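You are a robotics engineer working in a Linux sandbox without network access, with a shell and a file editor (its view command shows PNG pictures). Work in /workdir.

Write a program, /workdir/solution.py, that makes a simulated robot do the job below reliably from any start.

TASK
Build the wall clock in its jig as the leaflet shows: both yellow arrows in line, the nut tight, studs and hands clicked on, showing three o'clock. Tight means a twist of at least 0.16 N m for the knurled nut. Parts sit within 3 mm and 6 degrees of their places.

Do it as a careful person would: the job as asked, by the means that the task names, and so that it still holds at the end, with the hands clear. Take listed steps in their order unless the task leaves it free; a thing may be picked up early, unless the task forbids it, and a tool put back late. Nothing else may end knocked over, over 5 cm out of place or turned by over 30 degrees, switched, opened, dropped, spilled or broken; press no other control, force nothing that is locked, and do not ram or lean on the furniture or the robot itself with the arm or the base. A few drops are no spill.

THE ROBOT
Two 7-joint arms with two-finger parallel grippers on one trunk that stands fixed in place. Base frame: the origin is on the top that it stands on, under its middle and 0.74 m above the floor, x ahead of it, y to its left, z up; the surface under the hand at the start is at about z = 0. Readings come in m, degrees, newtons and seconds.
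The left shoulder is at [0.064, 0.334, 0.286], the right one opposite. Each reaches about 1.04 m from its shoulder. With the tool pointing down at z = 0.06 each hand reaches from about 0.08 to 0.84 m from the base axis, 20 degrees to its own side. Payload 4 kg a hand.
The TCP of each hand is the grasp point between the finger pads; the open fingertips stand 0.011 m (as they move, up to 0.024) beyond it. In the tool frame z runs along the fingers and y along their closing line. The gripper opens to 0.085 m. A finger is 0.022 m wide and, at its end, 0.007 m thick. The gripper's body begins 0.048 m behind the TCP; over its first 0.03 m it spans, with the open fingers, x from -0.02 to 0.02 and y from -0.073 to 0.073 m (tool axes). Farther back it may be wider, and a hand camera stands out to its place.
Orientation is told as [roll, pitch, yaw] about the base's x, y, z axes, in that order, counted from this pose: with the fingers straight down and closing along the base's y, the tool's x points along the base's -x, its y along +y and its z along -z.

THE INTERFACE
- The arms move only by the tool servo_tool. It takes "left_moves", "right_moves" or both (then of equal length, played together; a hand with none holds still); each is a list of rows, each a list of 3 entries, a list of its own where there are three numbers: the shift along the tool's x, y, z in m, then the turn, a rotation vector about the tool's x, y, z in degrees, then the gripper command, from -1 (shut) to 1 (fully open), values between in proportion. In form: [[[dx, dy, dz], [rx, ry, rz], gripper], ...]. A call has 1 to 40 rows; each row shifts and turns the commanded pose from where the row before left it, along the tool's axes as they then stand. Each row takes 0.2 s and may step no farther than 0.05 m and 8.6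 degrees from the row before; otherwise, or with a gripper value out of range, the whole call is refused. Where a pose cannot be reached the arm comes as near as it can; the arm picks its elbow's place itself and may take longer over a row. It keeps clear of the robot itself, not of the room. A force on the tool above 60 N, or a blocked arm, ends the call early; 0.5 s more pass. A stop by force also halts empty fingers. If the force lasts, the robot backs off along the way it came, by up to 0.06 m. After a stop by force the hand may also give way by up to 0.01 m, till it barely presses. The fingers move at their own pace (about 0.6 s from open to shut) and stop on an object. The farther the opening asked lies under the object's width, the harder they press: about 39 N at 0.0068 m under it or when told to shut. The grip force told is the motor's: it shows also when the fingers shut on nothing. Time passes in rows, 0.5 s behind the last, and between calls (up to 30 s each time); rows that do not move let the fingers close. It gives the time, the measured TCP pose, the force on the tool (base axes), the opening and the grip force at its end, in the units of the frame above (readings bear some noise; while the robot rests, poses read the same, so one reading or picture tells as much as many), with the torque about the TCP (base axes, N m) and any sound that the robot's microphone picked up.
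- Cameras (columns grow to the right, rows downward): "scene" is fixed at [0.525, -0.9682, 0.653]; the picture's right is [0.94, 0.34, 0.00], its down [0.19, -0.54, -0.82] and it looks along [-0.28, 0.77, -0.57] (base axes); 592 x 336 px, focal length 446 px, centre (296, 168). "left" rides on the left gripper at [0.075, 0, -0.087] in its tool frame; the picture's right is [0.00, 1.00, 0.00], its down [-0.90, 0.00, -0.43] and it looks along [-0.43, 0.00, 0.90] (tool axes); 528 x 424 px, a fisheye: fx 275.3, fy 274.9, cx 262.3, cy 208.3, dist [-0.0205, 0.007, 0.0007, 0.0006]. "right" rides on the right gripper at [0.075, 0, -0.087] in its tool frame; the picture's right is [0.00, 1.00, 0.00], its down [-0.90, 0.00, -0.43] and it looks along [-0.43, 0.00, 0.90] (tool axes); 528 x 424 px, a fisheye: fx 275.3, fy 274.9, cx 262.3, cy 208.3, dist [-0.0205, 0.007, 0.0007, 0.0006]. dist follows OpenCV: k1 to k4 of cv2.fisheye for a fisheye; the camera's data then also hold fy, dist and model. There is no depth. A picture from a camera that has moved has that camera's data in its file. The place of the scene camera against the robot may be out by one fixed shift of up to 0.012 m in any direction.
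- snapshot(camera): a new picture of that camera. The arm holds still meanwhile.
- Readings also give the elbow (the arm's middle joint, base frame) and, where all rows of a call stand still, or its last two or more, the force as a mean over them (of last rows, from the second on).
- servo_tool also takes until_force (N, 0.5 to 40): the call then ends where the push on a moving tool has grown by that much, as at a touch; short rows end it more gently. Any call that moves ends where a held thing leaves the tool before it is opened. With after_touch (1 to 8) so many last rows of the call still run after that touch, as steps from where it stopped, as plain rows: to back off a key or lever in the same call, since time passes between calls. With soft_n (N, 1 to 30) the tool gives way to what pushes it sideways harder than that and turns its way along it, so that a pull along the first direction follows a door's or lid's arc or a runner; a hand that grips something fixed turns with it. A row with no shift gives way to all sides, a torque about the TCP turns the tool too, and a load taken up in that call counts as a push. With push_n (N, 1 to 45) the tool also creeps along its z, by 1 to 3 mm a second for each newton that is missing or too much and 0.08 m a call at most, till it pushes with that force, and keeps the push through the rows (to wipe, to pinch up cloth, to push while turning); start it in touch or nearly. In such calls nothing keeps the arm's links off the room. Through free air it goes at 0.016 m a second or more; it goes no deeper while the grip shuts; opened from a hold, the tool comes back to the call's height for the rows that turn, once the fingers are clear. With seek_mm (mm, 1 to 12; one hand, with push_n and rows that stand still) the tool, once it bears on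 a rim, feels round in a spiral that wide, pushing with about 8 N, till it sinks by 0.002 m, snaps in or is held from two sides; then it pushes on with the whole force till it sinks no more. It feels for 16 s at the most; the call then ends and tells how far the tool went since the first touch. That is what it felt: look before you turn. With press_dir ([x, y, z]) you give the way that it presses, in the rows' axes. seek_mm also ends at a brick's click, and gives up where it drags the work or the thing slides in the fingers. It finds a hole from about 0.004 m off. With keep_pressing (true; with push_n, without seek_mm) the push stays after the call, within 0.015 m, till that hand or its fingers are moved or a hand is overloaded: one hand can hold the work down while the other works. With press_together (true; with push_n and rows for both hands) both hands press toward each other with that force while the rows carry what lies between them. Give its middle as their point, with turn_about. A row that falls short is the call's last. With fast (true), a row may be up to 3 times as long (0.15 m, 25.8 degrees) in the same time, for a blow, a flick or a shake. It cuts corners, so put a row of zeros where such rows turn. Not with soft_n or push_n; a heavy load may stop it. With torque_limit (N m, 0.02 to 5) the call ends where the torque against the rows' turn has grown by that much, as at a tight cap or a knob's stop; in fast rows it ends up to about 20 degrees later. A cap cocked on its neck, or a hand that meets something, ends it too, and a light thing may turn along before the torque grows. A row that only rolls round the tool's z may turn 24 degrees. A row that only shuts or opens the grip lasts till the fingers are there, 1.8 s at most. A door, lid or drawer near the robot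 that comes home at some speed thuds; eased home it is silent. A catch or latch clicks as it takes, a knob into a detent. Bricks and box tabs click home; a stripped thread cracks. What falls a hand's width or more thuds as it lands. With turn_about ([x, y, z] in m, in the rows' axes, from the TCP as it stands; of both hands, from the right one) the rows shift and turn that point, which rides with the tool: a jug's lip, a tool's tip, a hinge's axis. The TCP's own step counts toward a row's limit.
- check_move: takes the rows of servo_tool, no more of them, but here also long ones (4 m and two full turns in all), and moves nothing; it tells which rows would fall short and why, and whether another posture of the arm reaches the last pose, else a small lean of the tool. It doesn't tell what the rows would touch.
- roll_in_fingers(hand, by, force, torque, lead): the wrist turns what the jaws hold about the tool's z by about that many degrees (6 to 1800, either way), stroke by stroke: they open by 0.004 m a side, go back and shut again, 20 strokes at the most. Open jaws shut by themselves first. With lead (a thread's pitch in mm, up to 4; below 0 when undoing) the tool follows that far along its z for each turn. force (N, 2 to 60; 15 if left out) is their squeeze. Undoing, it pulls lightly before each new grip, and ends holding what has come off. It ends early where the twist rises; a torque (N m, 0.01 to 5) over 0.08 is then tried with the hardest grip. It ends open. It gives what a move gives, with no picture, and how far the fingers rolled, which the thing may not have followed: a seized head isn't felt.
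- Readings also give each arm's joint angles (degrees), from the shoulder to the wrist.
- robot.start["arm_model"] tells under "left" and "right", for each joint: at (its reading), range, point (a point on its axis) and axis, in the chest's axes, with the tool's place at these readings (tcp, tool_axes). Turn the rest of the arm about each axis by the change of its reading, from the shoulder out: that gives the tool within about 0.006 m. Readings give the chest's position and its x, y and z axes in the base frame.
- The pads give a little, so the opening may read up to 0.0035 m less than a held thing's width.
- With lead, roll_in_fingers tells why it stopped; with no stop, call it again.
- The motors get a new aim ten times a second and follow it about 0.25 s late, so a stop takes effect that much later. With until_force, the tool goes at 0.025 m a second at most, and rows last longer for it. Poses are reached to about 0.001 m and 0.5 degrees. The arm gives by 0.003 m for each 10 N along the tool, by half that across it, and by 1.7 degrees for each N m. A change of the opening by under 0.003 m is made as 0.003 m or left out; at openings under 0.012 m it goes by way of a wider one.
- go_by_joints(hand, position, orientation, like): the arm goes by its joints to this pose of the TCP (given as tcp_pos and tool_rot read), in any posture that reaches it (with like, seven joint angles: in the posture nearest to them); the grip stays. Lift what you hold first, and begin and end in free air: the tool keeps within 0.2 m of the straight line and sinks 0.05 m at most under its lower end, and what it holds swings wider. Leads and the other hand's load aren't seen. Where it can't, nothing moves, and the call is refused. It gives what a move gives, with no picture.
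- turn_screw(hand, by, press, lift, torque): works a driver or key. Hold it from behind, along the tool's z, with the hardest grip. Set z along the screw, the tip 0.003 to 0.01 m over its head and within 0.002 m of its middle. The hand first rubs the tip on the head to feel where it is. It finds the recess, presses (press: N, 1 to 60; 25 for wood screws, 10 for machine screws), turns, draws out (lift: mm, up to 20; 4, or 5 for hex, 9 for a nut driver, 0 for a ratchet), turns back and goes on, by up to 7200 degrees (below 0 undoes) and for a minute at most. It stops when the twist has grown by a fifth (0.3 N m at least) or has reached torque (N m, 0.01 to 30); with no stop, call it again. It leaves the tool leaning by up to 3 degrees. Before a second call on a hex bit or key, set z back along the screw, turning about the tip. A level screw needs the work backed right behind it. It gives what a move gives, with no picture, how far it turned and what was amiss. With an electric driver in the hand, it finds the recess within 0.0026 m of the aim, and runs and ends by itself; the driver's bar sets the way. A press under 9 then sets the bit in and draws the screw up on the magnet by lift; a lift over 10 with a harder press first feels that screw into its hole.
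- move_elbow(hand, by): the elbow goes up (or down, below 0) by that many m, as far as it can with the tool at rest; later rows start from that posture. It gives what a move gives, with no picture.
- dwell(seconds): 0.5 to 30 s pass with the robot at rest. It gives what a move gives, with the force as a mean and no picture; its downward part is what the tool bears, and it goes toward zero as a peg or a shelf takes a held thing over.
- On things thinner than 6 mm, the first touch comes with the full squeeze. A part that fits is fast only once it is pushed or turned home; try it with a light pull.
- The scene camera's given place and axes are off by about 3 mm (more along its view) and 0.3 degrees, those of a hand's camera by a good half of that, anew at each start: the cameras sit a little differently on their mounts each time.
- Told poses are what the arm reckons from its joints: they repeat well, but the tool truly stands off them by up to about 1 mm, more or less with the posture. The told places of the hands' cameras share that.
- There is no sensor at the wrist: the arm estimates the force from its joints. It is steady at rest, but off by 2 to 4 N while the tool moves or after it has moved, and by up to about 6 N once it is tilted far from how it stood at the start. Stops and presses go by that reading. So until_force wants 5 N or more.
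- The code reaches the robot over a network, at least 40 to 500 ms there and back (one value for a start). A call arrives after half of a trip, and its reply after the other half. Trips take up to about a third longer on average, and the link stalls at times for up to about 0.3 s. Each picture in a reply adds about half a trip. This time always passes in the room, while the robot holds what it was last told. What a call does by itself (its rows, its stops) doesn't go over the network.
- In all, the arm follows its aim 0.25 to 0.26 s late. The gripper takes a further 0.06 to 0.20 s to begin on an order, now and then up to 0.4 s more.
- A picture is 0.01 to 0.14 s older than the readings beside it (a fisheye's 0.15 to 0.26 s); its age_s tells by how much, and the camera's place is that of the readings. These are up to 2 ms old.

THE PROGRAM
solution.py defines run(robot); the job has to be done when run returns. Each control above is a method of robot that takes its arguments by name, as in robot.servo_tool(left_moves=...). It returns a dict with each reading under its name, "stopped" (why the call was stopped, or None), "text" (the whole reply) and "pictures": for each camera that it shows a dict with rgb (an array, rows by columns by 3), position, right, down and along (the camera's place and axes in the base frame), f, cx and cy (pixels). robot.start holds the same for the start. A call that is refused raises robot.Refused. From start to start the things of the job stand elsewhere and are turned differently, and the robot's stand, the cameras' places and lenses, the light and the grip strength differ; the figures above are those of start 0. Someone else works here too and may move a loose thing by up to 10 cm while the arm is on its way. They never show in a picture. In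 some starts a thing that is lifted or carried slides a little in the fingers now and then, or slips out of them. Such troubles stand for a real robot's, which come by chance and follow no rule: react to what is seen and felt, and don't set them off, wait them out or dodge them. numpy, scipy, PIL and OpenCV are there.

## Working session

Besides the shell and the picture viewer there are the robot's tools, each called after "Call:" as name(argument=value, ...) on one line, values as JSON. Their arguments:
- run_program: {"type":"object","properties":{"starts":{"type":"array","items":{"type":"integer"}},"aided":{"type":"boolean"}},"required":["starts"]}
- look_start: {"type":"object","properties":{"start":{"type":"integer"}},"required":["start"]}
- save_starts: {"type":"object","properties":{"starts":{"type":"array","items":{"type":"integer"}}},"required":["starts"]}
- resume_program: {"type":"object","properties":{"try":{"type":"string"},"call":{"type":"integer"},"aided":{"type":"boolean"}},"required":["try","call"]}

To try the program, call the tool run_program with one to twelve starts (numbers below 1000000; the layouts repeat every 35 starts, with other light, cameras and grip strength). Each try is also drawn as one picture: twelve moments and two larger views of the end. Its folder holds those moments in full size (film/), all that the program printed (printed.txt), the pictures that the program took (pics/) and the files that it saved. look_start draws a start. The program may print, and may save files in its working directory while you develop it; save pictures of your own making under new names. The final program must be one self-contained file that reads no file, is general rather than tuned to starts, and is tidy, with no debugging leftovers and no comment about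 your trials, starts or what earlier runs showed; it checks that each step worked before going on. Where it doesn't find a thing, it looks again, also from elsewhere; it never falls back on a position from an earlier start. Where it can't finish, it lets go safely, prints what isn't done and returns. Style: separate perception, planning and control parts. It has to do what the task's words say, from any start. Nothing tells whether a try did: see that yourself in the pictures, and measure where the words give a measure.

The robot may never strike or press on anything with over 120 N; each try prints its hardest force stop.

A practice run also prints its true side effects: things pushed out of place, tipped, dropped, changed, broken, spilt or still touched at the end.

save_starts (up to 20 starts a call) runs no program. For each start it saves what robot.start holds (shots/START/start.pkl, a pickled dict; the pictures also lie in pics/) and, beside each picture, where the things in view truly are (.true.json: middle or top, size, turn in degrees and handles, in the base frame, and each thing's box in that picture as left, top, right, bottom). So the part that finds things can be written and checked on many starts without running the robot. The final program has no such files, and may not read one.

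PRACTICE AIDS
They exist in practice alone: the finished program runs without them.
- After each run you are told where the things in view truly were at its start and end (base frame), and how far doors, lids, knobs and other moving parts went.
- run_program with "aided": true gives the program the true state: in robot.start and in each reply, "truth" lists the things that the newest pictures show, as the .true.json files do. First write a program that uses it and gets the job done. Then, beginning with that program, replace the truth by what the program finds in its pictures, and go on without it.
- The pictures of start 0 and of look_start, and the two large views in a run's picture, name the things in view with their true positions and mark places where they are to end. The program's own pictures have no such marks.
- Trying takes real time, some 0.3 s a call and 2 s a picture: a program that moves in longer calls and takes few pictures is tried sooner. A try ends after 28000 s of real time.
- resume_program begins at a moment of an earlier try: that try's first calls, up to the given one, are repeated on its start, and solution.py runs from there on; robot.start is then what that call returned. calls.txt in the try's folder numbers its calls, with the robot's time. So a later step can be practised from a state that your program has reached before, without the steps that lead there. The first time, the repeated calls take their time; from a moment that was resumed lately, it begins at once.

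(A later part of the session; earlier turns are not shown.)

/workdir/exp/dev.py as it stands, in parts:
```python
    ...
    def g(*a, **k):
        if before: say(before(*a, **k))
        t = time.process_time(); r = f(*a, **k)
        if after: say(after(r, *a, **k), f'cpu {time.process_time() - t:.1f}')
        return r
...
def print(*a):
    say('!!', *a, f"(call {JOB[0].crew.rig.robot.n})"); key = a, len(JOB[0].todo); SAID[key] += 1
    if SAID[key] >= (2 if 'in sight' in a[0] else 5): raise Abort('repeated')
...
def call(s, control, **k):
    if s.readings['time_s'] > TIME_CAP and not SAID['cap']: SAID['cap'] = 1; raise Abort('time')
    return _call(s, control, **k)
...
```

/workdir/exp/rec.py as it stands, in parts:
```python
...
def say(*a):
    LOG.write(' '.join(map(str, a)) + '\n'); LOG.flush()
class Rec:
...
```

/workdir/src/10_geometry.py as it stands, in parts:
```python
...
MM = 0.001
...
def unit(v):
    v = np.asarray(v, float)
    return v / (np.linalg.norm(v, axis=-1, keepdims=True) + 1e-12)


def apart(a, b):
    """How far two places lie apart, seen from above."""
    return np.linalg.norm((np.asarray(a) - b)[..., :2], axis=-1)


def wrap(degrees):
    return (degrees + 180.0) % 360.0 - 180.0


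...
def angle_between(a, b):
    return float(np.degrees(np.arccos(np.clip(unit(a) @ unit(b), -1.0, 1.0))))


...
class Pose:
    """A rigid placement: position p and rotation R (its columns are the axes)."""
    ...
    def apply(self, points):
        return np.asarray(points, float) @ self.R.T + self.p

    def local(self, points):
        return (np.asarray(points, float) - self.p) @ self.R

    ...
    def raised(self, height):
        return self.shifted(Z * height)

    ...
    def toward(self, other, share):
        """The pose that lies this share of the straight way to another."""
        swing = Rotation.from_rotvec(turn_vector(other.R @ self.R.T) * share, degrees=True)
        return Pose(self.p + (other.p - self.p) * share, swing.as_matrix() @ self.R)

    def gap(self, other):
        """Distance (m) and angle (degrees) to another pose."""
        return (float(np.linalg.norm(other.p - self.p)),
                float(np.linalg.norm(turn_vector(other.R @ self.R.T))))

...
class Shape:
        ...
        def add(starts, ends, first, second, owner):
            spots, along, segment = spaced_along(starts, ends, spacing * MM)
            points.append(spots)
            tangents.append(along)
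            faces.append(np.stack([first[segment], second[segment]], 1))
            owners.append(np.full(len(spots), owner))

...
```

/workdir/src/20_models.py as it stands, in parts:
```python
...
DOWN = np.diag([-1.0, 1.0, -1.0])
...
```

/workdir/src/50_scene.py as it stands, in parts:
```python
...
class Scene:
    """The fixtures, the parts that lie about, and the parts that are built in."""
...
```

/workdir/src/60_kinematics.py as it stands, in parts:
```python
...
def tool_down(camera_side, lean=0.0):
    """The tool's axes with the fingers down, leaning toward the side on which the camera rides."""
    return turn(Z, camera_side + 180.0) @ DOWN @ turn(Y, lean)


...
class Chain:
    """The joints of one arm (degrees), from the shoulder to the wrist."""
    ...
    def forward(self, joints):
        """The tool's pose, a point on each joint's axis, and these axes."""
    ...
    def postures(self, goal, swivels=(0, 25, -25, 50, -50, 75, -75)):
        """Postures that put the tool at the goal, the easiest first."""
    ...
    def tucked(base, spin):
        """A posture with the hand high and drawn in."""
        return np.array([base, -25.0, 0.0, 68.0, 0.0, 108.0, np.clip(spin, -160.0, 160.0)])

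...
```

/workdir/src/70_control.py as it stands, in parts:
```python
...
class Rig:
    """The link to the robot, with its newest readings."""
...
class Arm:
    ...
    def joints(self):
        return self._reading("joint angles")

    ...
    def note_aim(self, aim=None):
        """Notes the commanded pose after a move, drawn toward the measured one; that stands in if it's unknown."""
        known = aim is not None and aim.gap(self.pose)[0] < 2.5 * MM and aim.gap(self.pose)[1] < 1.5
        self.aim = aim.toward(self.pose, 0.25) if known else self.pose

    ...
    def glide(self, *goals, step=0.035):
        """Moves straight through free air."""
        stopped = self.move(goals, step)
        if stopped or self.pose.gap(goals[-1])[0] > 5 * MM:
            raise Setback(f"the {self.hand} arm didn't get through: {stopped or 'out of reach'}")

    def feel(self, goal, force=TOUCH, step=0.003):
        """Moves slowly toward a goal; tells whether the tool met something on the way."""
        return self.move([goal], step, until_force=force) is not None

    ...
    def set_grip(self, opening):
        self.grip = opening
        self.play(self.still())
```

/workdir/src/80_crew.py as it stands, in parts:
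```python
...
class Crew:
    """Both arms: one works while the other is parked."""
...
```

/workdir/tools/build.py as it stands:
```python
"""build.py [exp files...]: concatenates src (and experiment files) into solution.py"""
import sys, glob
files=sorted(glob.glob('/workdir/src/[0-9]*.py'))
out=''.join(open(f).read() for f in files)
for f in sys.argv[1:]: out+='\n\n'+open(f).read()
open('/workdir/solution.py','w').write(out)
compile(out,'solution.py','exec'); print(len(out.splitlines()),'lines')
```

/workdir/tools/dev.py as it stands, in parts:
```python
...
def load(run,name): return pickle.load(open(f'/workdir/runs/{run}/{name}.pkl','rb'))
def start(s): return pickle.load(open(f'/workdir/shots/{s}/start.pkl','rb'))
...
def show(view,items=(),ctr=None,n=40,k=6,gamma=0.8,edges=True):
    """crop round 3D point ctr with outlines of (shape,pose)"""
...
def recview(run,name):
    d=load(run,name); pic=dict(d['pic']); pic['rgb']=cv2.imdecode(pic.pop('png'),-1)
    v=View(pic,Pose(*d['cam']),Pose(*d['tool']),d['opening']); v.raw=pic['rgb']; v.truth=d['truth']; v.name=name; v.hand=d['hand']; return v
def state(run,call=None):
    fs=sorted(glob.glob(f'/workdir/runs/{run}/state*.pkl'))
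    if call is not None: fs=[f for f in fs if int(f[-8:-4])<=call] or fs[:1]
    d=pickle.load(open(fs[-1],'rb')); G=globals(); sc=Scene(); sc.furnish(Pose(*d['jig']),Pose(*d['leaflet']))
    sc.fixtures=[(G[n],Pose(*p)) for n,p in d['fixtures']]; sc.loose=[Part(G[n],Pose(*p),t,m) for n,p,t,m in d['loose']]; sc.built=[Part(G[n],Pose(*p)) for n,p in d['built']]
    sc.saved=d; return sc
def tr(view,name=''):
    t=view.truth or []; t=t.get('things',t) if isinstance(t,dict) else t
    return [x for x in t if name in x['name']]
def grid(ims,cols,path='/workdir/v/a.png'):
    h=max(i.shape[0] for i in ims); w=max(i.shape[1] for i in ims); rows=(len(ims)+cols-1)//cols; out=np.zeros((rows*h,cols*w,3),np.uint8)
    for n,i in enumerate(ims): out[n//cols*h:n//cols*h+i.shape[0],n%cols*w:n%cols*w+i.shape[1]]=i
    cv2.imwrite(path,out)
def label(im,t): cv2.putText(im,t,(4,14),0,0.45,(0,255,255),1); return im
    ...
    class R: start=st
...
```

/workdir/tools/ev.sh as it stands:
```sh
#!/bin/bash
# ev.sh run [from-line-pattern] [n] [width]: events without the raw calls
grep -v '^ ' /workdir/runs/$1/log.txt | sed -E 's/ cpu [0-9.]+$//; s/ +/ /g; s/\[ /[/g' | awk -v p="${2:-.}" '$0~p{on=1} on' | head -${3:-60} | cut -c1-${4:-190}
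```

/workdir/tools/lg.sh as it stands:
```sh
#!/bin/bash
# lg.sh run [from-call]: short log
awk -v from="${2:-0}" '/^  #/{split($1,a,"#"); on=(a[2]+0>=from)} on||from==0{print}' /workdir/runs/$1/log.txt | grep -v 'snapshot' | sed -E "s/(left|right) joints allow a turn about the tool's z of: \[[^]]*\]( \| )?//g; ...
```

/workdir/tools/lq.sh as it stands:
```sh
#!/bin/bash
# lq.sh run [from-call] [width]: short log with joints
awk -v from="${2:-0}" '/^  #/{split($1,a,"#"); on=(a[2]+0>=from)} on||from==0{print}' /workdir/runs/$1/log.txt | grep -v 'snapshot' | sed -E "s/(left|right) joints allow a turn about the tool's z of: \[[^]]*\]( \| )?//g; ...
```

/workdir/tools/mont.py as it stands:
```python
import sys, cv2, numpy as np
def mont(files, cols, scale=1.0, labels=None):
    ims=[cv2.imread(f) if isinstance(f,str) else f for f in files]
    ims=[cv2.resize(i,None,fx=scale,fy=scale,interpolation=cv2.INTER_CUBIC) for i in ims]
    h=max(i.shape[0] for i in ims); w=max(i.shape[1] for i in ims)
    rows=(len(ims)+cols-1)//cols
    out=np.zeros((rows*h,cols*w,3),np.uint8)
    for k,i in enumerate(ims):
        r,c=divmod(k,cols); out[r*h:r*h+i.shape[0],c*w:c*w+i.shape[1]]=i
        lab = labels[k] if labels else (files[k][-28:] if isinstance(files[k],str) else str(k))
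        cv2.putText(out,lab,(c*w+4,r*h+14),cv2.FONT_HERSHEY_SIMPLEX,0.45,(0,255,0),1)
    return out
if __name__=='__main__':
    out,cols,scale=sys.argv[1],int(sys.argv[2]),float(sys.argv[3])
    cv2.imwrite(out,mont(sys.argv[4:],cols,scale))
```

```bash
cd /workdir && cat > exp/g1.py <<'EOF'
def run(robot):
    rec = Rec(robot); rig = Rig(rec); sc = Scene(); cr = Crew(rig, sc); R, L = cr.right, cr.left
    def go(arm, q, dz=0.0, like=True, tag=''):
        q = np.array(q, float); goal = arm.chain.forward(q)[0].raised(dz)
        ang = Rotation.from_matrix(goal.R @ DOWN).as_euler('xyz', degrees=True); before = np.round(arm.joints)
        try:
            rig.call('go_by_joints', hand=arm.hand, position=goal.p.tolist(), orientation=ang.tolist(), **({'like': q.tolist()} if like else {})); arm.note_aim(); ok = True
        except Setback as e: ok = False
        say('TRY', tag, arm.hand, before, '->', q, 'dz', dz, np.round(goal.p * 1000), np.round(ang), 'OK' if ok else 'REFUSED', np.round(arm.joints)); return ok
    go(L, L.chain.tucked(0, L.joints[6])); R.set_grip(0.0125)
    A = [-54, 48, -36, 131, -21, 35, -40]; B = [-32, 50, -25, 114, -4, 59, 151]
    def series(tag):
        go(R, A, tag=tag)
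        for dz, like in ((0, True), (0.03, True), (0.08, True), (0.15, True), (0, False)):
            if go(R, B, dz, like, tag): break
        go(R, B, tag=tag)
    series('empty')
    R.glide(R.aim.raised(0.12))
    gold = min((t for t in rec.start['truth'].get('things', rec.start['truth']) if 'gold' in t['name']) if isinstance(rec.start['truth'], dict) else (t for t in rec.start['truth'] if 'gold' in t['name']), key=lambda t: apart(np.array(t['centre']), np.array([0.28, -0.289, 0])))
    c = np.array(gold['centre']); T = Pose(np.r_[c[:2], 0.0335], tool_down(0)); q = next(R.chain.postures(T.raised(0.08)))
    go(R, q); R.set_grip(0.032); R.glide(T.raised(0.04)); R.feel(T); R.set_grip(0.0); say('laden', R.is_laden, R.opening); R.glide(T.raised(0.08))
    series('laden')
    R.glide(R.aim.raised(0.12)); go(R, q); R.glide(T.raised(0.02)); R.feel(T); R.set_grip(0.032); R.glide(T.raised(0.1)); go(R, R.chain.tucked(0, R.joints[6]))
    L.set_grip(0.0125)
    go(L, [62, 40, -3, 96, -43, -27, -30]); go(L, [79, 59, -23, 102, -60, -63, 32], 0.03)
    for q in ([48, 21, 22, 78, -38, 20, -75], [60, 60, 0, 61, -35, 58, -81]): go(L, q, tag='empty')
EOF
python3 tools/build.py exp/rec.py exp/g1.py
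```

```text
2862 lines
```

Call:
run_program(starts=[20], aided=true)

```text
start 20: the program ran to its end; ended at 90 s after 31 calls; force stops 0; side effects: none; picture: runs/027_start20/film.png
truly, at the start (base frame, m): clock movement middle [0.115, -0.205, 0.026], turned 168.0 degrees; rubber washer middle [0.356, -0.302, 0.019], turned -45.0 degrees; poured disc middle [0.214, 0.066, 0.057], turned -20.0 degrees; steel washer middle [0.392, -0.339, 0.019], turned -45.0 degrees; knurled nut middle [0.475, -0.343, 0.012], turned 42.0 degrees; hour hand middle [0.418, -0.283, 0.02], turned -43.0 degrees; minute hand middle [0.458, -0.256, 0.013], turned -37.0 degrees; gold hour stud middle [0.539, -0.1, 0.008], turned -36.0 degrees; white hour stud middle [0.389, 0.047, 0.006], turned 83.0 degrees; white hour stud middle [0.284, -0.369, 0.006], turned 37.0 degrees; gold hour stud middle [0.445, 0.006, 0.008], turned 139.0 degrees; white hour stud middle [0.183, -0.14, 0.006], turned -137.0 degrees; white hour stud middle [0.219, -0.249, 0.006], turned 46.0 degrees; gold hour stud middle [0.28, -0.289, 0.008], turned 65.0 degrees; white hour stud middle [0.32, 0.007, 0.006], turned 145.0 degrees; white hour stud middle [0.462, -0.477, 0.006], turned -127.0 degrees
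truly, at the end (base frame, m): clock movement middle [0.115, -0.205, 0.026], turned 168.0 degrees; rubber washer middle [0.356, -0.302, 0.019], turned -45.0 degrees; poured disc middle [0.214, 0.066, 0.057], turned -20.0 degrees; steel washer middle [0.392, -0.339, 0.019], turned -45.0 degrees; knurled nut middle [0.475, -0.343, 0.012], turned 42.0 degrees; hour hand middle [0.418, -0.283, 0.02], turned -43.0 degrees; minute hand middle [0.458, -0.256, 0.013], turned -37.0 degrees; gold hour stud middle [0.539, -0.1, 0.008], turned -36.0 degrees; white hour stud middle [0.389, 0.047, 0.006], turned 83.0 degrees; white hour stud middle [0.284, -0.369, 0.006], turned 37.0 degrees; gold hour stud middle [0.445, 0.006, 0.008], turned 139.0 degrees; white hour stud middle [0.183, -0.14, 0.006], turned -137.0 degrees; white hour stud middle [0.219, -0.249, 0.006], turned 46.0 degrees; gold hour stud middle [0.28, -0.288, 0.008], turned 66.0 degrees; white hour stud middle [0.32, 0.007, 0.006], turned 145.0 degrees; white hour stud middle [0.462, -0.477, 0.006], turned -127.0 degrees
```

```bash
cd /workdir && grep -a "TRY\|laden\|REFUSED" runs/027_start20/log.txt | sed -E 's/ +/ /g'; cat runs/027_start20/printed.txt | tail
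```

```text
TRY left [ 36. 30. -9. 55. 5. 95. 137.] -> [ 0. -25. 0. 68. 0. 108. 137.] dz 0.0 [247. 329. 626.] [-21. -21. 47.] OK [ -0. -25. 0. 68. -0. 108. 137.]
TRY empty right [ -25. 23. 21. 78. -8. 81. -134.] -> [-54. 48. -36. 131. -21. 35. -40.] dz 0.0 [ 303. -260. 76.] [ 1. -46. 97.] OK [-53. 47. -35. 131. -22. 35. -39.]
TRY empty right [-53. 47. -35. 131. -22. 35. -39.] -> [-32. 50. -25. 114. -4. 59. 151.] dz 0 [ 286. -290. 61.] [ -0. 45. -41.] OK [-33. 51. -27. 114. -3. 59. 149.]
TRY empty right [-33. 51. -27. 114. -3. 59. 149.] -> [-32. 50. -25. 114. -4. 59. 151.] dz 0.0 [ 286. -290. 61.] [ -0. 45. -41.] OK [-33. 51. -27. 114. -3. 59. 149.]
TRY right [-38. 35. -33. 111. -8. 76. 147.] -> [ 10.33 10.28 0.07 141.46 -0.03 28.26 -10.22] dz 0.0 [ 280. -289. 114.] [ 0. -0. 180.] OK [ 13. 10. 2. 142. -1. 28. -10.]
laden True 0.0181
TRY laden right [ -46. 57. -100. 140. 61. 71. -92.] -> [-54. 48. -36. 131. -21. 35. -40.] dz 0.0 [ 303. -260. 76.] [ 1. -46. 97.] OK [-54. 48. -36. 131. -22. 35. -39.]
 REFUSED go_by_joints it found no way there; nothing moved
TRY laden right [-54. 48. -36. 131. -22. 35. -39.] -> [-32. 50. -25. 114. -4. 59. 151.] dz 0 [ 286. -290. 61.] [ -0. 45. -41.] REFUSED [-54. 48. -36. 131. -22. 35. -39.]
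 REFUSED go_by_joints it found no way there; nothing moved
TRY laden right [-54. 48. -36. 131. -22. 35. -39.] -> [-32. 50. -25. 114. -4. 59. 151.] dz 0.03 [ 286. -290. 91.] [ -0. 45. -41.] REFUSED [-54. 48. -36. 131. -22. 35. -39.]
 REFUSED go_by_joints it found no way there; nothing moved
TRY laden right [-54. 48. -36. 131. -22. 35. -39.] -> [-32. 50. -25. 114. -4. 59. 151.] dz 0.08 [ 286. -290. 141.] [ -0. 45. -41.] REFUSED [-54. 48. -36. 131. -22. 35. -39.]
 REFUSED go_by_joints it found no way there; nothing moved
TRY laden right [-54. 48. -36. 131. -22. 35. -39.] -> [-32. 50. -25. 114. -4. 59. 151.] dz 0.15 [ 286. -290. 211.] [ -0. 45. -41.] REFUSED [-54. 48. -36. 131. -22. 35. -39.]
 REFUSED go_by_joints it found no way there; nothing moved
TRY laden right [-54. 48. -36. 131. -22. 35. -39.] -> [-32. 50. -25. 114. -4. 59. 151.] dz 0 [ 286. -290. 61.] [ -0. 45. -41.] REFUSED [-54. 48. -36. 131. -22. 35. -39.]
 REFUSED go_by_joints it found no way there; nothing moved
TRY laden right [-54. 48. -36. 131. -22. 35. -39.] -> [-32. 50. -25. 114. -4. 59. 151.] dz 0.0 [ 286. -290. 61.] [ -0. 45. -41.] REFUSED [-54. 48. -36. 131. -22. 35. -39.]
TRY right [-59. 27. -40. 126. -27. 59. -45.] -> [ 10.33 10.28 0.07 141.46 -0.03 28.26 -10.22] dz 0.0 [ 280. -289. 114.] [ 0. -0. 180.] OK [ 8. 10. -2. 142. 0. 28. -11.]
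TRY right [ -46. 58. -106. 138. 57. 76. -92.] -> [ 0. -25. 0. 68. 0. 108. -92.1] dz 0.0 [ 246. -329. 626.] [-29. -1. 88.] OK [ -1. -25. -0. 68. -0. 108. -92.]
TRY left [ -0. -25. 0. 68. -0. 108. 137.] -> [ 62. 40. -3. 96. -43. -27. -30.] dz 0.0 [ 471. -309. 253.] [ 63. 24. -147.] OK [ 62. 40. -3. 96. -43. -28. -30.]
TRY left [ 62. 40. -3. 96. -43. -28. -30.] -> [ 79. 59. -23. 102. -60. -63. 32.] dz 0.03 [ 221. -317. 104.] [ 1. 60. 137.] OK [ 79. 55. -23. 103. -63. -61. 35.]
TRY empty left [ 79. 55. -23. 103. -63. -61. 35.] -> [ 48. 21. 22. 78. -38. 20. -75.] dz 0.0 [667. -94. 507.] [ 64. -17. -119.] OK [ 49. 21. 23. 78. -39. 20. -74.]
TRY empty left [ 49. 21. 23. 78. -39. 20. -74.] -> [ 60. 60. 0. 61. -35. 58. -81.] dz 0.0 [ 260. -321. 66.] [ 1. -30. -141.] OK [ 60. 60. -0. 61. -35. 58. -81.]
```

```bash
cd /workdir && cat > /tmp/r3.py <<'EOF'
exec(open('/workdir/tools/dev.py').read())
import re
st=start(0); CH={'l':Chain(st,'left'),'r':Chain(st,'right')}
def meas(h,a,b):
    Ts=[CH[h].forward(q)[0] for q in np.linspace(np.array(a,float),np.array(b,float),41)]; g=np.array([T.R[2] for T in Ts])
    geo=np.array([unit(g[0]*(1-s)+g[-1]*s) for s in np.linspace(0,1,50)])
    dev=max(min(angle_between(x,y) for y in geo) for x in g); sl=max(T.gap(Ts[0].toward(Ts[-1],s))[1] for T,s in zip(Ts,np.linspace(0,1,41)))
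    lean=[angle_between(T.axis,-Z) for T in Ts]; P=np.array([T.p for T in Ts])
    return 'end %3.0f max %3.0f geodev %3.0f slerpdev %3.0f lean %3.0f %3.0f max %3.0f  sink %3.0f stray %3.0f'%(angle_between(g[0],g[-1]),max(angle_between(g[0],x) for x in g),dev,sl,lean[0],lean[-1],max(lean),1000*(min(P[0,2],P[-1,2])-P[:,2].min()),1000*np.linalg.norm(P-np.linspace(P[0],P[-1],41),axis=1).max())
for f in sorted(glob.glob('/workdir/runs/02[1-7]*/log.txt')):
    prev={}
    for l in open(f,errors='ignore'):
        m=re.match(r'  #(\d+) (\w+) .*?t=([\d.]+) ([lr]) n=\d+ p=\[(.*?)\] r=(\[.*?\]) .*w=([\d.]+) g=([\d.]+) q=\[(.*?)\]',l)
        if not m: continue
        q=np.array(m[9].split(),float)
        if m[2]=='go_by_joints' and m[4] in prev and float(m[8])>3 and float(m[7])>0.002: print('ok ',meas(m[4],prev[m[4]],q),f.split('/')[3],m[1],'dq %.0f dt %.1f'%(np.abs(q-prev[m[4]]).max(),float(m[3])-t))
        prev[m[4]]=q; t=float(m[3])
for h,a,b in (('r',[-54,48,-36,131,-21,35,-40],[-32,50,-25,114,-4,59,151]),('l',[79,42,-25,108,57,56,37],[93,68,-25,81,61,98,-164]),('l',[88,50,7,95,-45,-27,24],[62,77,0,22,-30,76,-96]),('l',[79,59,-23,102,-60,-63,32],[48,21,22,78,-38,20,-75])): print('NO ',meas(h,a,b))
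EOF
OMP_NUM_THREADS=1 python3 /tmp/r3.py
```

```text
ok  end   1 max  14 geodev  14 slerpdev  15 lean   7   9 max  11  sink  28 stray  51 025_start0 559 dq 119 dt 7.3
ok  end   1 max  13 geodev  12 slerpdev  13 lean  13  12 max  13  sink   0 stray  20 025_start1 293 dq 198 dt 11.4
ok  end  89 max  89 geodev  42 slerpdev  23 lean  28  61 max  61  sink   7 stray  31 025_start12 973 dq 137 dt 10.3
ok  end   0 max   1 geodev   1 slerpdev 180 lean   0   0 max   1  sink   0 stray  14 025_start2 246 dq 148 dt 8.6
ok  end  90 max  90 geodev  44 slerpdev   1 lean  44  45 max  46  sink   0 stray   6 025_start23 223 dq 186 dt 10.7
ok  end   1 max   3 geodev   3 slerpdev   4 lean  12  11 max  13  sink   0 stray  13 025_start23 351 dq 50 dt 3.6
ok  end   1 max   2 geodev   2 slerpdev   4 lean  12  11 max  14  sink   5 stray  20 025_start7 209 dq 46 dt 4.1
ok  end  55 max  55 geodev   1 slerpdev   8 lean  45  11 max  45  sink   0 stray  43 026_start0 390 dq 56 dt 3.7
ok  end  35 max  35 geodev   1 slerpdev   8 lean  11  45 max  45  sink   0 stray  72 026_start0 391 dq 60 dt 3.9
ok  end   1 max   2 geodev   2 slerpdev   7 lean   1   0 max   2  sink   0 stray  19 026_start0 602 dq 63 dt 3.8
ok  end  61 max  61 geodev  10 slerpdev  13 lean  60   1 max  60  sink  23 stray  89 026_start1 556 dq 88 dt 9.2
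ok  end   0 max   2 geodev   2 slerpdev   2 lean   0   0 max   3  sink   0 stray  11 026_start10 364 dq 34 dt 2.6
ok  end  90 max  90 geodev  47 slerpdev 179 lean  45  45 max  46  sink   0 stray  11 026_start14 406 dq 175 dt 11.2
ok  end  44 max  44 geodev   2 slerpdev   8 lean  45   1 max  45  sink  21 stray  40 026_start20 408 dq 98 dt 6.2
ok  end   1 max   1 geodev   1 slerpdev 179 lean   0   0 max   1  sink   0 stray  14 026_start4 253 dq 186 dt 10.4
ok  end   0 max   0 geodev   0 slerpdev   1 lean   0   0 max   0  sink   0 stray  44 026_start4 511 dq 83 dt 4.6
ok  end  28 max  28 geodev   2 slerpdev   6 lean  28   0 max  28  sink   7 stray  52 026_start4 566 dq 93 dt 5.2
ok  end  46 max  50 geodev   4 slerpdev  24 lean   0  46 max  49  sink   0 stray 135 027_start20 13 dq 83 dt 5.7
ok  end  46 max  46 geodev   4 slerpdev   6 lean  46   0 max  46  sink   2 stray  42 027_start20 15 dq 67 dt 4.0
NO  end  91 max  91 geodev  46 slerpdev 179 lean  46  45 max  46  sink   0 stray   9
NO  end  90 max  90 geodev  46 slerpdev 179 lean  28  62 max  62  sink   1 stray  13
NO  end  89 max  89 geodev  40 slerpdev  21 lean  59  30 max  59  sink   4 stray  96
NO  end  92 max  92 geodev  16 slerpdev   6 lean  60  65 max  67  sink   0 stray 133
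```

```bash
cd /workdir && tools/lg.sh 026_start4 553 200 | head -14; tools/lg.sh 026_start10 402 200 | head -14; sed -n '/^def finger_solids/,/^def [a-oq-z]/p' src/20_models.py | head -50
```

```text
 #553 {} t=1087.9 r n=1 p=[ 395.4 -111. 91.1] r=[0.1, -1.0, 65.1] F=[-2.1, -0.8, -0.1] w=0.024 g=0.0 
 #554 {} t=1089.1 r n=3 p=[ 394.3 -112.2 136.2] r=[0.1, -1.1, 65.1] F=[0.4, 1.0, 0.7] w=0.024 g=0.1 
== stud at 2 t=1089 call 554
> move white stud@[ -36.9 -342. 5.8] tilt 90 yaw 168.6 tr 0.46 -> rest 0 right cost 4.2 slant 62 spare 6.0 w 11.8
 #555 {} t=1090.9 r n=1 p=[ 394.3 -112.1 135.8] r=[0.1, -1.0, 65.1] F=[0.4, 1.1, 0.7] w=0.024 g=0.0 
 #556 {} t=1094.1 r n=12 p=[ 509.3 -417.7 66.6] r=[0.1, -28.3, 33.3] F=[-1.3, -0.2, 2.3] w=0.024 g=0.1 
 #557 dwell {'seconds': 0.5} t=1095.2 
> confirm v0558 True white stud@[ -35.5 -342. 5.8] tilt 90 yaw 169.3 tr 0.46 cpu 0.2
 #559 {} t=1096.3 r n=1 p=[ 510.5 -416.5 66.8] r=[-0.1, -28.2, 34.3] F=[-1.6, 0.0, 1.2] w=0.024 g=0.1 
 #560 {'until_force': 8.0} t=1099.8 r n=15 p=[ 527.8 -404. 27.4] r=[0.0, -28.2, 34.3] F=[-0.8, -0.7, 1.0] w=0.024 g=0.1 
 #561 {} t=1101.1 r n=1 p=[ 527.9 -404.1 27.6] r=[0.0, -28.2, 34.3] F=[-0.8, -0.7, 1.0] w=0.0125 g=28.6 
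 #562 {} t=1102.0 r n=2 p=[ 527.9 -405.2 78.2] r=[0.0, -28.1, 34.2] F=[-0.8, -0.7, 3.0] w=0.0125 g=28.3 
!! Setback: the white stud can't be put down as it is held. (call 562)
 #563 {} t=1103.1 r n=2 p=[ 527.4 -404.6 107.5] r=[0.0, -28.2, 34.3] F=[-0.7, -1.0, 0.5] w=0.0125 g=28.5 
 #402 {} t=846.0 r n=1 p=[ 246.9 -328.9 626.4] r=[-26.1, 13.1, 115.1] F=[1.3, 0.0, -0.6] w=0.0237 g=0.1 
 #403 go_by_joints {} t=848.3 l n=0 p=[417.1 101.3 405.6] r=[-13.3, -2.7, 60.1] F=[-0.9, -2.1, -1.6] w=0.0296 g=0.1 
 #404 go_by_joints {} t=850.8 l n=0 p=[246.2 329. 626.3] r=[-28.9, 3.2, 95.2] F=[-0.9, -1.4, -2.2] w=0.0296 g=0.1 
 #405 {} t=855.6 r n=21 p=[ 549.7 -385.8 67.3] r=[0.2, -28.2, 127.0] F=[1.3, 0.1, 0.0] w=0.0237 g=0.1 
 #406 dwell {'seconds': 0.5} t=856.7 
> confirm v0407 True white stud@[ -16.8 -304.8 6.1] tilt 90 yaw -96.7 tr 0.42 cpu 0.2
 #408 {} t=857.8 r n=1 p=[ 550.1 -384.5 67.3] r=[0.1, -27.9, 128.3] F=[0.8, 0.7, -0.4] w=0.0237 g=0.1 
 #409 {'until_force': 8.0} t=861.3 r n=15 p=[ 536.8 -367.8 27.2] r=[0.1, -28.0, 128.3] F=[2.2, -0.2, 0.1] w=0.0237 g=0.1 
 #410 {} t=862.5 r n=1 p=[ 536.7 -367.9 27.2] r=[0.1, -28.0, 128.3] F=[2.2, -0.3, 0.0] w=0.0123 g=22.8 
 #411 {} t=863.5 r n=2 p=[ 536.5 -368.5 77.1] r=[0.2, -27.9, 128.3] F=[1.3, -0.5, -2.2] w=0.0123 g=23.0 
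!! Setback: the white stud can't be put down as it is held. (call 411)
 #412 {} t=864.5 r n=2 p=[ 536.7 -367.9 107.5] r=[0.1, -28.0, 128.3] F=[0.6, 1.4, -1.1] w=0.0123 g=22.7 
!! Setback: the white stud can't be put down as it is held. (call 412)
 #413 {} t=865.6 r n=2 p=[ 537. -368.1 137.3] r=[0.1, -27.9, 128.3] F=[0.8, 0.8, -0.4] w=0.0123 g=22.8 
def finger_solids(opening, inner=0.0, outer=0.0):
    """Pads and knuckles; the pads are grown toward each other and sideways by so many mm."""
    gap, tip = opening / 2 / MM, fingertip(opening) / MM
    solids = []
    for side in (-1, 1):
        for half_width, (near, far), z in [(11 + outer, (-inner, 7.5 + outer), (tip - 37.5, tip)),
                                           (16 + outer, (0, 18 + outer), (tip - 45, tip - 35)),
                                           (20 + outer, (-8, 32 + outer), (tip - 62, tip - 45))]:
            solids.append(box((-half_width, half_width), sorted([side * (gap + near), side * (gap + far)]), z))
    return solids


def palm_solids(opening, margin=0.0):
    half_span = max(66.0, opening / 2 / MM + 32)
    blocks = [((-20, 20), (-half_span, half_span), (-100, fingertip(opening) / MM - 62)),
              ((-32, 32), (-40, 40), (-100, -70)), ((-42, 42), (-43, 43), (-170, -100)),
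              ((40, 102), (-22, 22), (-122, -80)), ((-62, -35), (-28, 28), (-122, -85)),
              ((40, 86), (-46, 46), (-168, -138))]
    return [box(*[(low - margin, high + margin) for low, high in block]) for block in blocks]


def hand_outline(opening):
```

```bash
cd /workdir && tools/ev.sh 026_start0 "== stud at 1 " 75 170
```

```text
== stud at 1 t=870 call 365
> move white stud@[-136.3 16.1 6.5] tilt 0 yaw 125.8 tr 0.49 -> stud at 1 left cost 1.7 slant 0 spare 6.0 w 11.8
> confirm v0371 False white stud@[-136.3 16.1 6.5] tilt 0 yaw 125.8 tr 0.49
!! Setback: the white stud isn't where it was. (call 371)
== stud at 1 t=886 call 372
> stock ['v0375', 'v0378'] at [-136.3 16.1 7.8]: ['whit 0.49'] white stud@[-168.9 60.1 6. ] tilt 90 yaw 122.1 tr 0.62; white stud@[-137.9 14.4 6. ] tilt 90 yaw 47.9 tr 0.
> search white stud missing 0 spared 0
> move white stud@[-168.9 60.1 6. ] tilt 90 yaw 122.1 tr 0.62 -> rest 0 left cost 5.4 slant 45 spare 6.0 w 11.8
> confirm v0384 True white stud@[-169.3 59.3 6. ] tilt 90 yaw 119.6 tr 0.62
== stud at 1 t=930 call 396
> stock ['v0399', 'v0402'] at [-170.3 60.2 7.8]: ['whit 1.00'] white stud@[-137.9 14.4 6. ] tilt 90 yaw 47.9 tr 0.37; white stud@[-171.4 58.8 6.8] tilt 16 yaw 55.8 tr 0.5
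> search white stud missing 0 spared 0
> move white stud@[-171.4 58.8 6.8] tilt 16 yaw 55.8 tr 0.57 -> stud at 1 left cost 1.3 slant 0 spare 6.0 w 11.8
> confirm v0406 True white stud@[-170.6 60.4 6.8] tilt 16 yaw 52.2 tr 0.57
> load v0413 white stud score 0.10 shift [-2.4 -0.1 -0. ] turn [-0. 1. -0.1]
> refit v0413 True disc@[-0. -0.1 52.1] tilt 0 yaw -1.8 tr 1.00
> refit v0419 True disc@[0.5 -0.1 52.1] tilt 0 yaw -1.0 tr 1.00
> onseat ['v0419'] white stud score 0.55 off [0.2 0.8 8.2] yaw -0.7
> finish white stud@[64.1 -37.4 74.3] tilt 0 yaw 111.0 tr 1.00
> refit v0423 True disc@[0.4 -0.2 52.1] tilt 0 yaw -1.0 tr 1.00
== stud at 2 t=975 call 426
> move white stud@[-173.3 -169.8 6.1] tilt 90 yaw 63.0 tr 0.58 -> rest 0 left cost 4.1 slant 45 spare 6.0 w 11.8
> confirm v0430 True white stud@[-174. -169.9 6.1] tilt 90 yaw 63.2 tr 0.58
== stud at 2 t=1005 call 439
> stock ['v0442', 'v0445'] at [-173.3 -169.7 8. ]: ['whit 1.00'] white stud@[-173.9 -169.7 6.7] tilt 0 yaw -177.3 tr 0.65
> search white stud missing 0 spared 0
> move white stud@[-173.9 -169.7 6.7] tilt 0 yaw -177.3 tr 0.65 -> stud at 2 left cost 1.3 slant 12 spare 6.0 w 11.8
> confirm v0449 True white stud@[-173.9 -169.7 6.7] tilt 0 yaw -144.8 tr 0.65
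> load v0456 white stud score 0.03 shift [-0.6 -0.4 3.9] turn [-0.1 0.1 -0.8]
> refit v0456 True disc@[-0.1 -0. 52.1] tilt 0 yaw -1.3 tr 1.00
== stud at 4 t=1039 call 460
> move white stud@[49. -304.8 6.3] tilt 90 yaw 59.9 tr 0.49 -> rest 0 right cost 4.5 slant 45 spare 6.0 w 11.8
> confirm v0466 True white stud@[48.8 -303.6 6.3] tilt 90 yaw 58.5 tr 0.49
!! Setback: the fingers missed the white stud. (call 471)
== stud at 4 t=1066 call 472
> stock ['v0475', 'v0478'] at [49.5 -302.6 6.3]: ['whit 0.49'] 
> search white stud missing 1 spared 0
> stock ['v0487', 'v0490'] at [-2.8 -110.3 12.2]: ['whit 0.50'] 
> stock ['v0496', 'v0499'] at [17.8 -113. 12.2]: ['whit 0.39'] 
> stock ['v0502', 'v0505'] at [75.3 -105.5 12.2]: ['whit 0.31'] 
> stock ['v0508', 'v0511'] at [16.7 -243. 12.3]: ['whit 0.28'] minute hand@[-8.5 -186.7 20.5] tilt 11 yaw -90.1 tr 0.76
> stock ['v0514', 'v0517'] at [16.7 -152.1 12.2]: ['whit 0.27'] minute hand@[-8.5 -186.7 20.5] tilt 11 yaw -90.1 tr 0.76
> stock ['v0520', 'v0523'] at [19.5 -212.4 12.3]: ['whit 0.24'] minute hand@[-8.9 -186.7 20.7] tilt 11 yaw -90.0 tr 0.77
> stock ['v0529', 'v0532'] at [-40.5 -63.5 72. ]: ['whit 0.47'] white stud@[-38.1 -62.9 65.6] tilt 180 yaw -177.0 tr 0.34
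> stock ['v0552', 'v0555'] at [-69.4 -29.3 72. ]: ['whit 0.52'] white stud@[-64.7 -35.4 57.1] tilt 0 yaw -45.0 tr 0.45; white stud@[-38.1 -62.9 65.6] tilt 180 yaw -177.0 
> move white stud@[271.5 -249.4 6.3] tilt 90 yaw 146.3 tr 0.68 -> rest None right cost 0.7 slant 90 spare 6.0 w 11.8
> confirm v0559 True white stud@[271.7 -249. 6.3] tilt 90 yaw 144.1 tr 0.68
== stud at 4 t=1240 call 568
> stock ['v0571', 'v0574'] at [226.3 -240.5 6.3]: ['whit 1.00'] white stud@[227.5 -236.4 6.3] tilt 90 yaw 176.4 tr 0.62
> search white stud missing 0 spared 0
> move white stud@[227.5 -236.4 6.3] tilt 90 yaw 176.4 tr 0.62 -> rest 0 right cost 4.2 slant 45 spare 6.0 w 11.8
> confirm v0578 True white stud@[226.9 -236.5 6.3] tilt 90 yaw 174.6 tr 0.62
== stud at 4 t=1277 call 587
> stock ['v0590', 'v0593'] at [228.2 -235.7 7.3]: ['whit 1.00'] white stud@[228.2 -235.3 6.8] tilt 0 yaw -123.1 tr 0.82
> search white stud missing 0 spared 0
> move white stud@[228.2 -235.3 6.8] tilt 0 yaw -123.1 tr 0.82 -> stud at 4 right cost 1.2 slant 0 spare 6.0 w 11.8
> confirm v0597 True white stud@[228.3 -235.4 6.8] tilt 0 yaw -144.6 tr 0.82
> load v0604 white stud score 0.27 shift [-0.1 0.2 -0. ] turn [0. -0.7 -0. ]
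> refit v0604 True disc@[1.1 0. 52.1] tilt 0 yaw -0.7 tr 1.00
== stud at 5 t=1310 call 608
> finish white stud@[-64.7 -35.4 57.1] tilt 0 yaw -45.0 tr 0.45
> refit v0612 True disc@[0.7 -0.4 52.1] tilt 0 yaw 0.3 tr 1.00
!! Setback: the stud at 5 isn't felt down on its seat. (call 615)
== stud at 5 t=1322 call 616
> stock ['v0619', 'v0622'] at [-64.7 -35.4 58.3]: ['whit 0.45'] white stud@[-63.2 -36.5 57.2] tilt 0 yaw 33.7 tr 0.33
> search white stud missing 1 spared 0
> stock ['v0628', 'v0631'] at [-38.4 60.4 71.9]: ['whit 0.46'] white stud@[-35.8 64.4 69.2] tilt 180 yaw -8.2 tr 0.32
> stock ['v0640', 'v0643'] at [10.8 -92.2 72.1]: ['whit 0.49'] white stud@[16.9 -91.8 70. ] tilt 44 yaw 8.8 tr 0.28
> stock ['v0646', 'v0649'] at [65.3 34.7 72. ]: ['whit 0.47'] 
> stock ['v0652', 'v0655'] at [38.4 61.6 72. ]: ['whit 0.43'] 
> stock ['v0658', 'v0661'] at [-66.2 34.4 72. ]: ['whit 0.42'] 
> stock ['v0664', 'v0667'] at [-90.4 25.1 72. ]: ['whit 0.36'] white stud@[-63.2 -36.5 57.2] tilt 0 yaw 33.7 tr 0.33; white stud@[-138.6 15. 6. ] tilt 90 yaw 46.4 tr 0.35
> stock ['v0710', 'v0713'] at [-107.8 -448.3 12.4]: ['whit 0.74'] white stud@[-108.3 -448.3 9.4] tilt 180 yaw 148.5 tr 0.47
> stock ['v0716', 'v0719'] at [-36.6 62.9 71.9]: ['whit 0.43'] 
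> stock ['v0722', 'v0725'] at [-63.8 35.7 72. ]: ['whit 0.44'] white stud@[-63.6 36.7 56.7] tilt 0 yaw -45.0 tr 0.33
```

```bash
cd /workdir && for s in 0 1 4 10 11 14 20; do echo "--- $s: $(grep -a '^> inventory' runs/026_start$s/log.txt | cut -c1-200)"; grep -a '^==' runs/026_start$s/log.txt | awk '{sub(/^== /,""); sub(/ call.*/,""); sub(/stud at /,"s"); sub(/ washer/,""); sub(/knurled /,""); sub(/ t=/,":"); printf "%s ", $0}'; echo; done; tools/ev.sh 026_start5 . 12; tools/lq.sh 026_start5 1 | grep -av "snapshot\|dwell" | head -8 | cut -c1-200
```

```text
--- 0: > inventory movement:1 minute hand:1 hour hand:1 knurled nut:1 rubber washer:1 steel washer:1 gold stud:4 white stud:8 disc:1 fixtures 4 cpu 81.3
movement:340 rubber:376 disc:403 steel:458 nut:487 s12:737 s3:762 s6:808 s9:844 s1:870 s1:886 s1:930 s2:975 s2:1005 s4:1039 s4:1066 s4:1240 s4:1277 s5:1310 s5:1322 s5:1562 s5:1579 s5:1618 s5:1653 s7:1684 s7:1697 s7:1734 
--- 1: > inventory movement:1 minute hand:1 hour hand:1 knurled nut:1 rubber washer:1 steel washer:1 gold stud:4 white stud:7 disc:1 fixtures 4 cpu 105.2
movement:758 rubber:807 disc:838 steel:897 nut:932 s12:1197 s3:1227 s6:1258 s6:1269 s9:1321 s1:1364 
--- 4: > inventory movement:1 minute hand:1 hour hand:1 knurled nut:1 rubber washer:1 steel washer:1 gold stud:4 white stud:7 disc:1 fixtures 4 cpu 85.3
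movement:380 movement:398 movement:502 rubber:533 disc:566 steel:620 nut:651 s12:902 s3:925 s6:957 s9:992 s1:1027 s1:1057 s2:1089 
--- 10: > inventory movement:1 minute hand:1 hour hand:1 knurled nut:1 rubber washer:1 steel washer:1 gold stud:4 white stud:8 disc:1 fixtures 4 cpu 71.5
movement:328 movement:337 rubber:382 disc:405 steel:462 nut:496 s12:741 s3:772 s6:799 s9:821 s1:843 
--- 11: > inventory movement:1 minute hand:1 hour hand:1 knurled nut:1 rubber washer:1 steel washer:1 gold stud:4 white stud:8 disc:1 fixtures 4 cpu 90.2
movement:427 rubber:459 disc:485 steel:532 steel:562 steel:591 steel:615 steel:639 steel:663 
--- 14: > inventory movement:1 minute hand:1 hour hand:1 knurled nut:1 rubber washer:1 steel washer:1 gold stud:4 white stud:8 disc:1 fixtures 4 cpu 63.0
movement:444 rubber:478 disc:506 steel:559 nut:595 s12:844 s3:872 s6:900 s9:930 s1:957 s1:1000 s2:1062 
--- 20: > inventory movement:1 minute hand:1 hour hand:1 knurled nut:1 rubber washer:1 steel washer:1 gold stud:4 white stud:8 disc:1 fixtures 4 cpu 62.9
movement:327 movement:347 movement:370 rubber:403 disc:432 steel:480 nut:516 s12:769 s3:802 s6:842 s9:866 s1:889 
!! Setback: there is no free way for the left arm. (call 15)
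!! Setback: there is no free way for the left arm. (call 29)
!! Setback: there is no free way for the left arm. (call 43)
!! Setback: there is no free way for the left arm. (call 57)
!! Setback: there is no free way for the left arm. (call 71)
!! ABORT repeated
!! END 179.7 cpu 23.38311463 MB 128
 #1 {} t=1.1 l n=3 p=[450.8 -90.6 359.9] r=[-0.1, 0.0, 0.0] F=[-0.7, -0.1, -1.5] w=0.0851 g=0.0 q=[ 39 41 -24 40 15 101 126] 
 #2 {} t=1.9 r n=1 p=[ 374.8 -571.6 360.1] r=[-0.1, 0.0, 0.0] F=[0.3, -1.0, -0.4] w=0.0851 g=0.1 q=[ -21 11 21 84 -4 85 -138] 
 #3 {} t=4.6 l n=9 p=[250. -0. 400.] r=[0.0, -0.1, 29.8] F=[1.8, -0.7, -0.2] w=0.0851 g=0.2 q=[ 41 11 -24 79 4 92 86] 
 #6 go_by_joints {} t=10.8 r n=0 p=[ 246.1 -328. 626.4] r=[-20.4, -21.0, 45.9] F=[1.9, 0.1, 0.8] w=0.0851 g=0.1 q=[ 2 -25 0 68 1 108 -139] 
 #7 go_by_joints {} t=13.3 l n=0 p=[ 321.7 -131.7 133.9] r=[-0.1, 0.0, 9.5] F=[0.0, -0.1, 0.4] w=0.0851 g=0.1 q=[ 61 39 1 84 -1 57 111] 
 #10 go_by_joints {} t=20.8 l n=0 p=[ 321.3 -131.5 134.5] r=[0.2, 0.0, 119.7] F=[-0.7, -0.9, 0.0] w=0.0851 g=0.0 q=[60 39 0 83 0 58 0] 
 #13 go_by_joints {} t=28.2 l n=0 p=[ 321.5 -131.6 134.8] r=[0.2, 0.0, -130.4] F=[1.1, -0.3, -0.3] w=0.0851 g=0.1 q=[ 61 39 1 84 -1 57 -110] 
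!! Setback: there is no free way for the left arm. (call 15)
```

```bash
cd /workdir && cat > /tmp/r4.py <<'EOF'
exec(open('/workdir/tools/dev.py').read())
r='026_start0'; sc=state(r,466); ims=[]
for n in ('v0413','v0456','v0604'):
    v=recview(r,n); t=min(tr(v,'white'),key=lambda t:np.linalg.norm(np.array(t['centre'])-v.tool.p)); c=np.array(t['centre']); print(n,np.round(v.tool.local(c)*1000,1),t['tilt'])
    ims.append(label(show(v,[],c,50,4),n))
for n in ('v0466','v0552','v0371'):
    v=recview(r,n); c={'v0466':sc.jig.apply(np.array([49,-304,6])*MM),'v0552':sc.jig.apply(np.array([-64,-35,66])*MM),'v0371':sc.jig.apply(np.array([-137,15,6])*MM)}[n]
    print(n,[(np.round(sc.jig.local(np.array(t['centre']))*1000,1),t['tilt'],t['yaw']) for t in tr(v,'white') if apart(np.array(t['centre']),c)<0.03])
    ims.append(label(show(v,[],c,50,4),n))
grid(ims,3)
EOF
python3 /tmp/r4.py; tools/lg.sh 026_start0 466 200 | head -9
```

```text
v0413 [105.5  42.  122.8] 90
v0456 [-10.6   0.5  25. ] 0
v0604 [-0.3  0.3 25.7] 0
v0466 [(array([  50. , -303.3,    6.3]), 90, -75.0)]
v0552 []
v0371 [(array([-137.5,   15.5,    6. ]), 90, -86.0)]
> confirm v0466 True white stud@[ 48.8 -303.6 6.3] tilt 90 yaw 58.5 tr 0.49 cpu 0.2
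 #467 {} t=1055.9 r n=1 p=[ 561.8 -260. 58.1] r=[0.1, 44.9, 103.6] F=[-1.5, -1.5, 0.4] w=0.0243 g=0.0 
 #468 {'until_force': 8.0} t=1059.8 r n=16 p=[ 568.8 -290.6 27. ] r=[0.1, 44.9, 103.6] F=[1.1, -0.6, 1.4] w=0.0243 g=0.0 
 #469 {} t=1062.0 r n=1 p=[ 568.7 -290.8 25.5] r=[0.1, 45.0, 103.6] F=[1.0, -1.2, 1.9] w=0.0 g=29.5 
 #470 {} t=1063.3 r n=1 p=[ 568.7 -290.8 25.5] r=[0.1, 45.0, 103.6] F=[1.0, -1.3, 1.9] w=0.024 g=0.1 
 #471 {} t=1064.5 r n=3 p=[ 565.2 -276.4 65.6] r=[0.1, 44.9, 103.6] F=[-0.8, -1.5, 1.7] w=0.024 g=0.2 
!! Setback: the fingers missed the white stud. (call 471)
 #472 {} t=1065.6 r n=2 p=[ 565.1 -277.2 95.3] r=[0.1, 44.9, 103.6] F=[-0.4, -0.8, -0.9] w=0.024 g=0.1 
== stud at 4 t=1066 call 472
```

View /workdir/v/a.png

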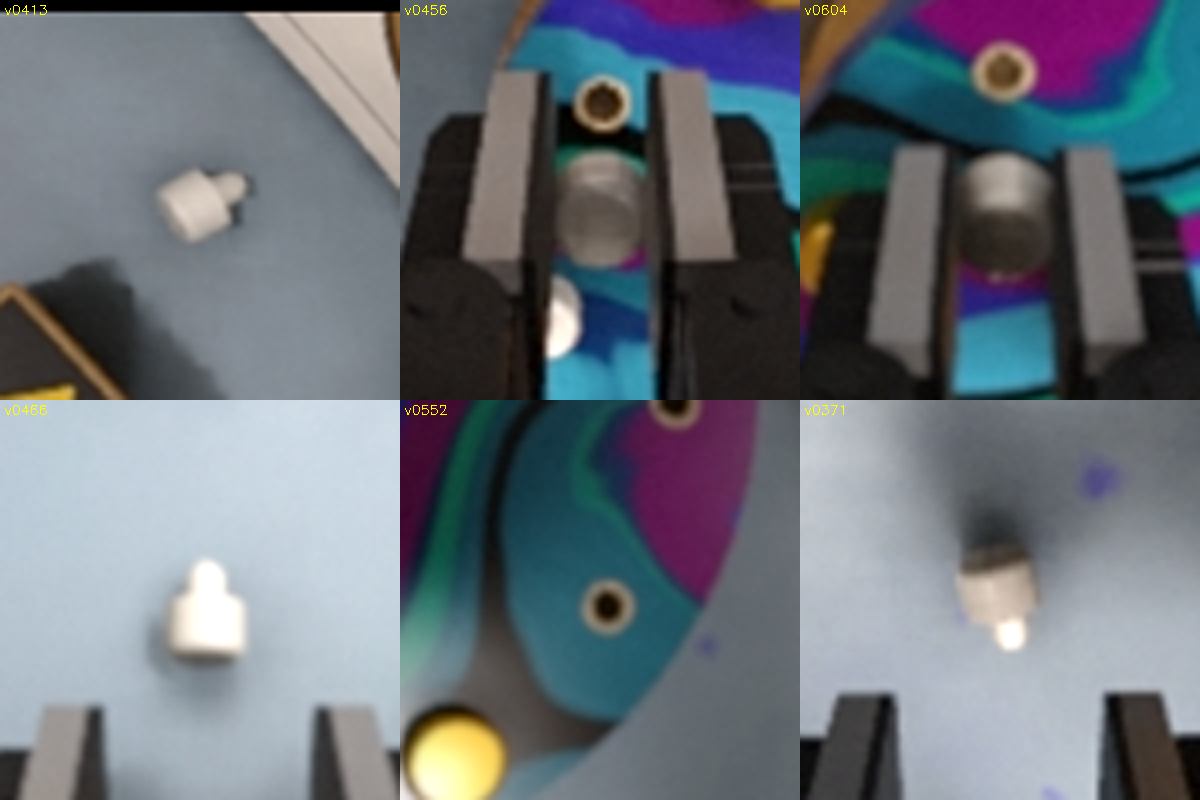

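```bash
cd /workdir && cat > tools/track.py <<'EOF'
exec(open('/workdir/tools/dev.py').read())
r,name=sys.argv[1:3]; lo,hi=(int(x) for x in sys.argv[3:5]); sc=state(r); seen=set()
for f in sorted(glob.glob(f'/workdir/runs/{r}/v*.pkl')):
    n=int(f[-8:-4]); t=pickle.load(open(f,'rb'))['truth'] or []; t=t.get('things',t) if isinstance(t,dict) else t
    for x in t:
        if name in x['name']:
            p=np.round(sc.jig.local(np.array(x['centre']))*1000,1)
            if all(np.abs(p-np.array(q)).max()>1.5 for q in seen):
                seen.add(tuple(p))
                if lo<=n<=hi: print(n,x['name'],p,'tilt',x['tilt'],'yaw',round(wrap(x['yaw']-sc.jig.yaw)))
EOF
python3 tools/track.py 026_start0 white 0 900; cat runs/026_start0/printed.txt | head -5; ls runs/026_start0 | grep -v pkl
```

```text
3 white hour stud [-137.5   15.5    6. ] tilt 90 yaw -131
3 white hour stud [  37.4 -393.9    6.4] tilt 90 yaw 124
3 white hour stud [164.4   9.3   6.1] tilt 90 yaw -9
3 white hour stud [-172.8 -168.4    6.2] tilt 90 yaw -117
3 white hour stud [ 271.3 -247.4    6.3] tilt 90 yaw -34
3 white hour stud [  50.  -303.3    6.3] tilt 90 yaw -120
228 white hour stud [-170.1   60.7    6. ] tilt 90 yaw -60
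442 white hour stud [-173.5 -169.1    8.2] tilt 0 yaw 96
456 white hour stud [ 35.8 -64.3 102.1] tilt 0 yaw 90
466 white hour stud [ 35.8 -64.3  67.1] tilt 0 yaw 90
475 white hour stud [-108.3 -447.7    8.4] tilt 180 yaw 150
571 white hour stud [ 226.8 -235.4    6.3] tilt 90 yaw 86
590 white hour stud [ 228.9 -234.6    8.3] tilt 0 yaw -60
604 white hour stud [-37.8 -62.9 102.1] tilt 0 yaw -77
612 white hour stud [-37.8 -62.9  67.1] tilt 1 yaw -77
784 white hour stud [-109.7 -449.1    6.4] tilt 90 yaw 109
803 white hour stud [-110.4 -449.8    8.4] tilt 0 yaw 108
817 white hour stud [-65.4 -36.7 102.1] tilt 0 yaw 129
825 white hour stud [-64.7 -36.1  67.1] tilt 1 yaw 129
851 white hour stud [-83.1 129.3   6. ] tilt 90 yaw 46
871 white hour stud [ 21.6  22.1 178.1] tilt 62 yaw 80
calls.txt
film
film.png
log.txt
pics
printed.txt
solution.py
```

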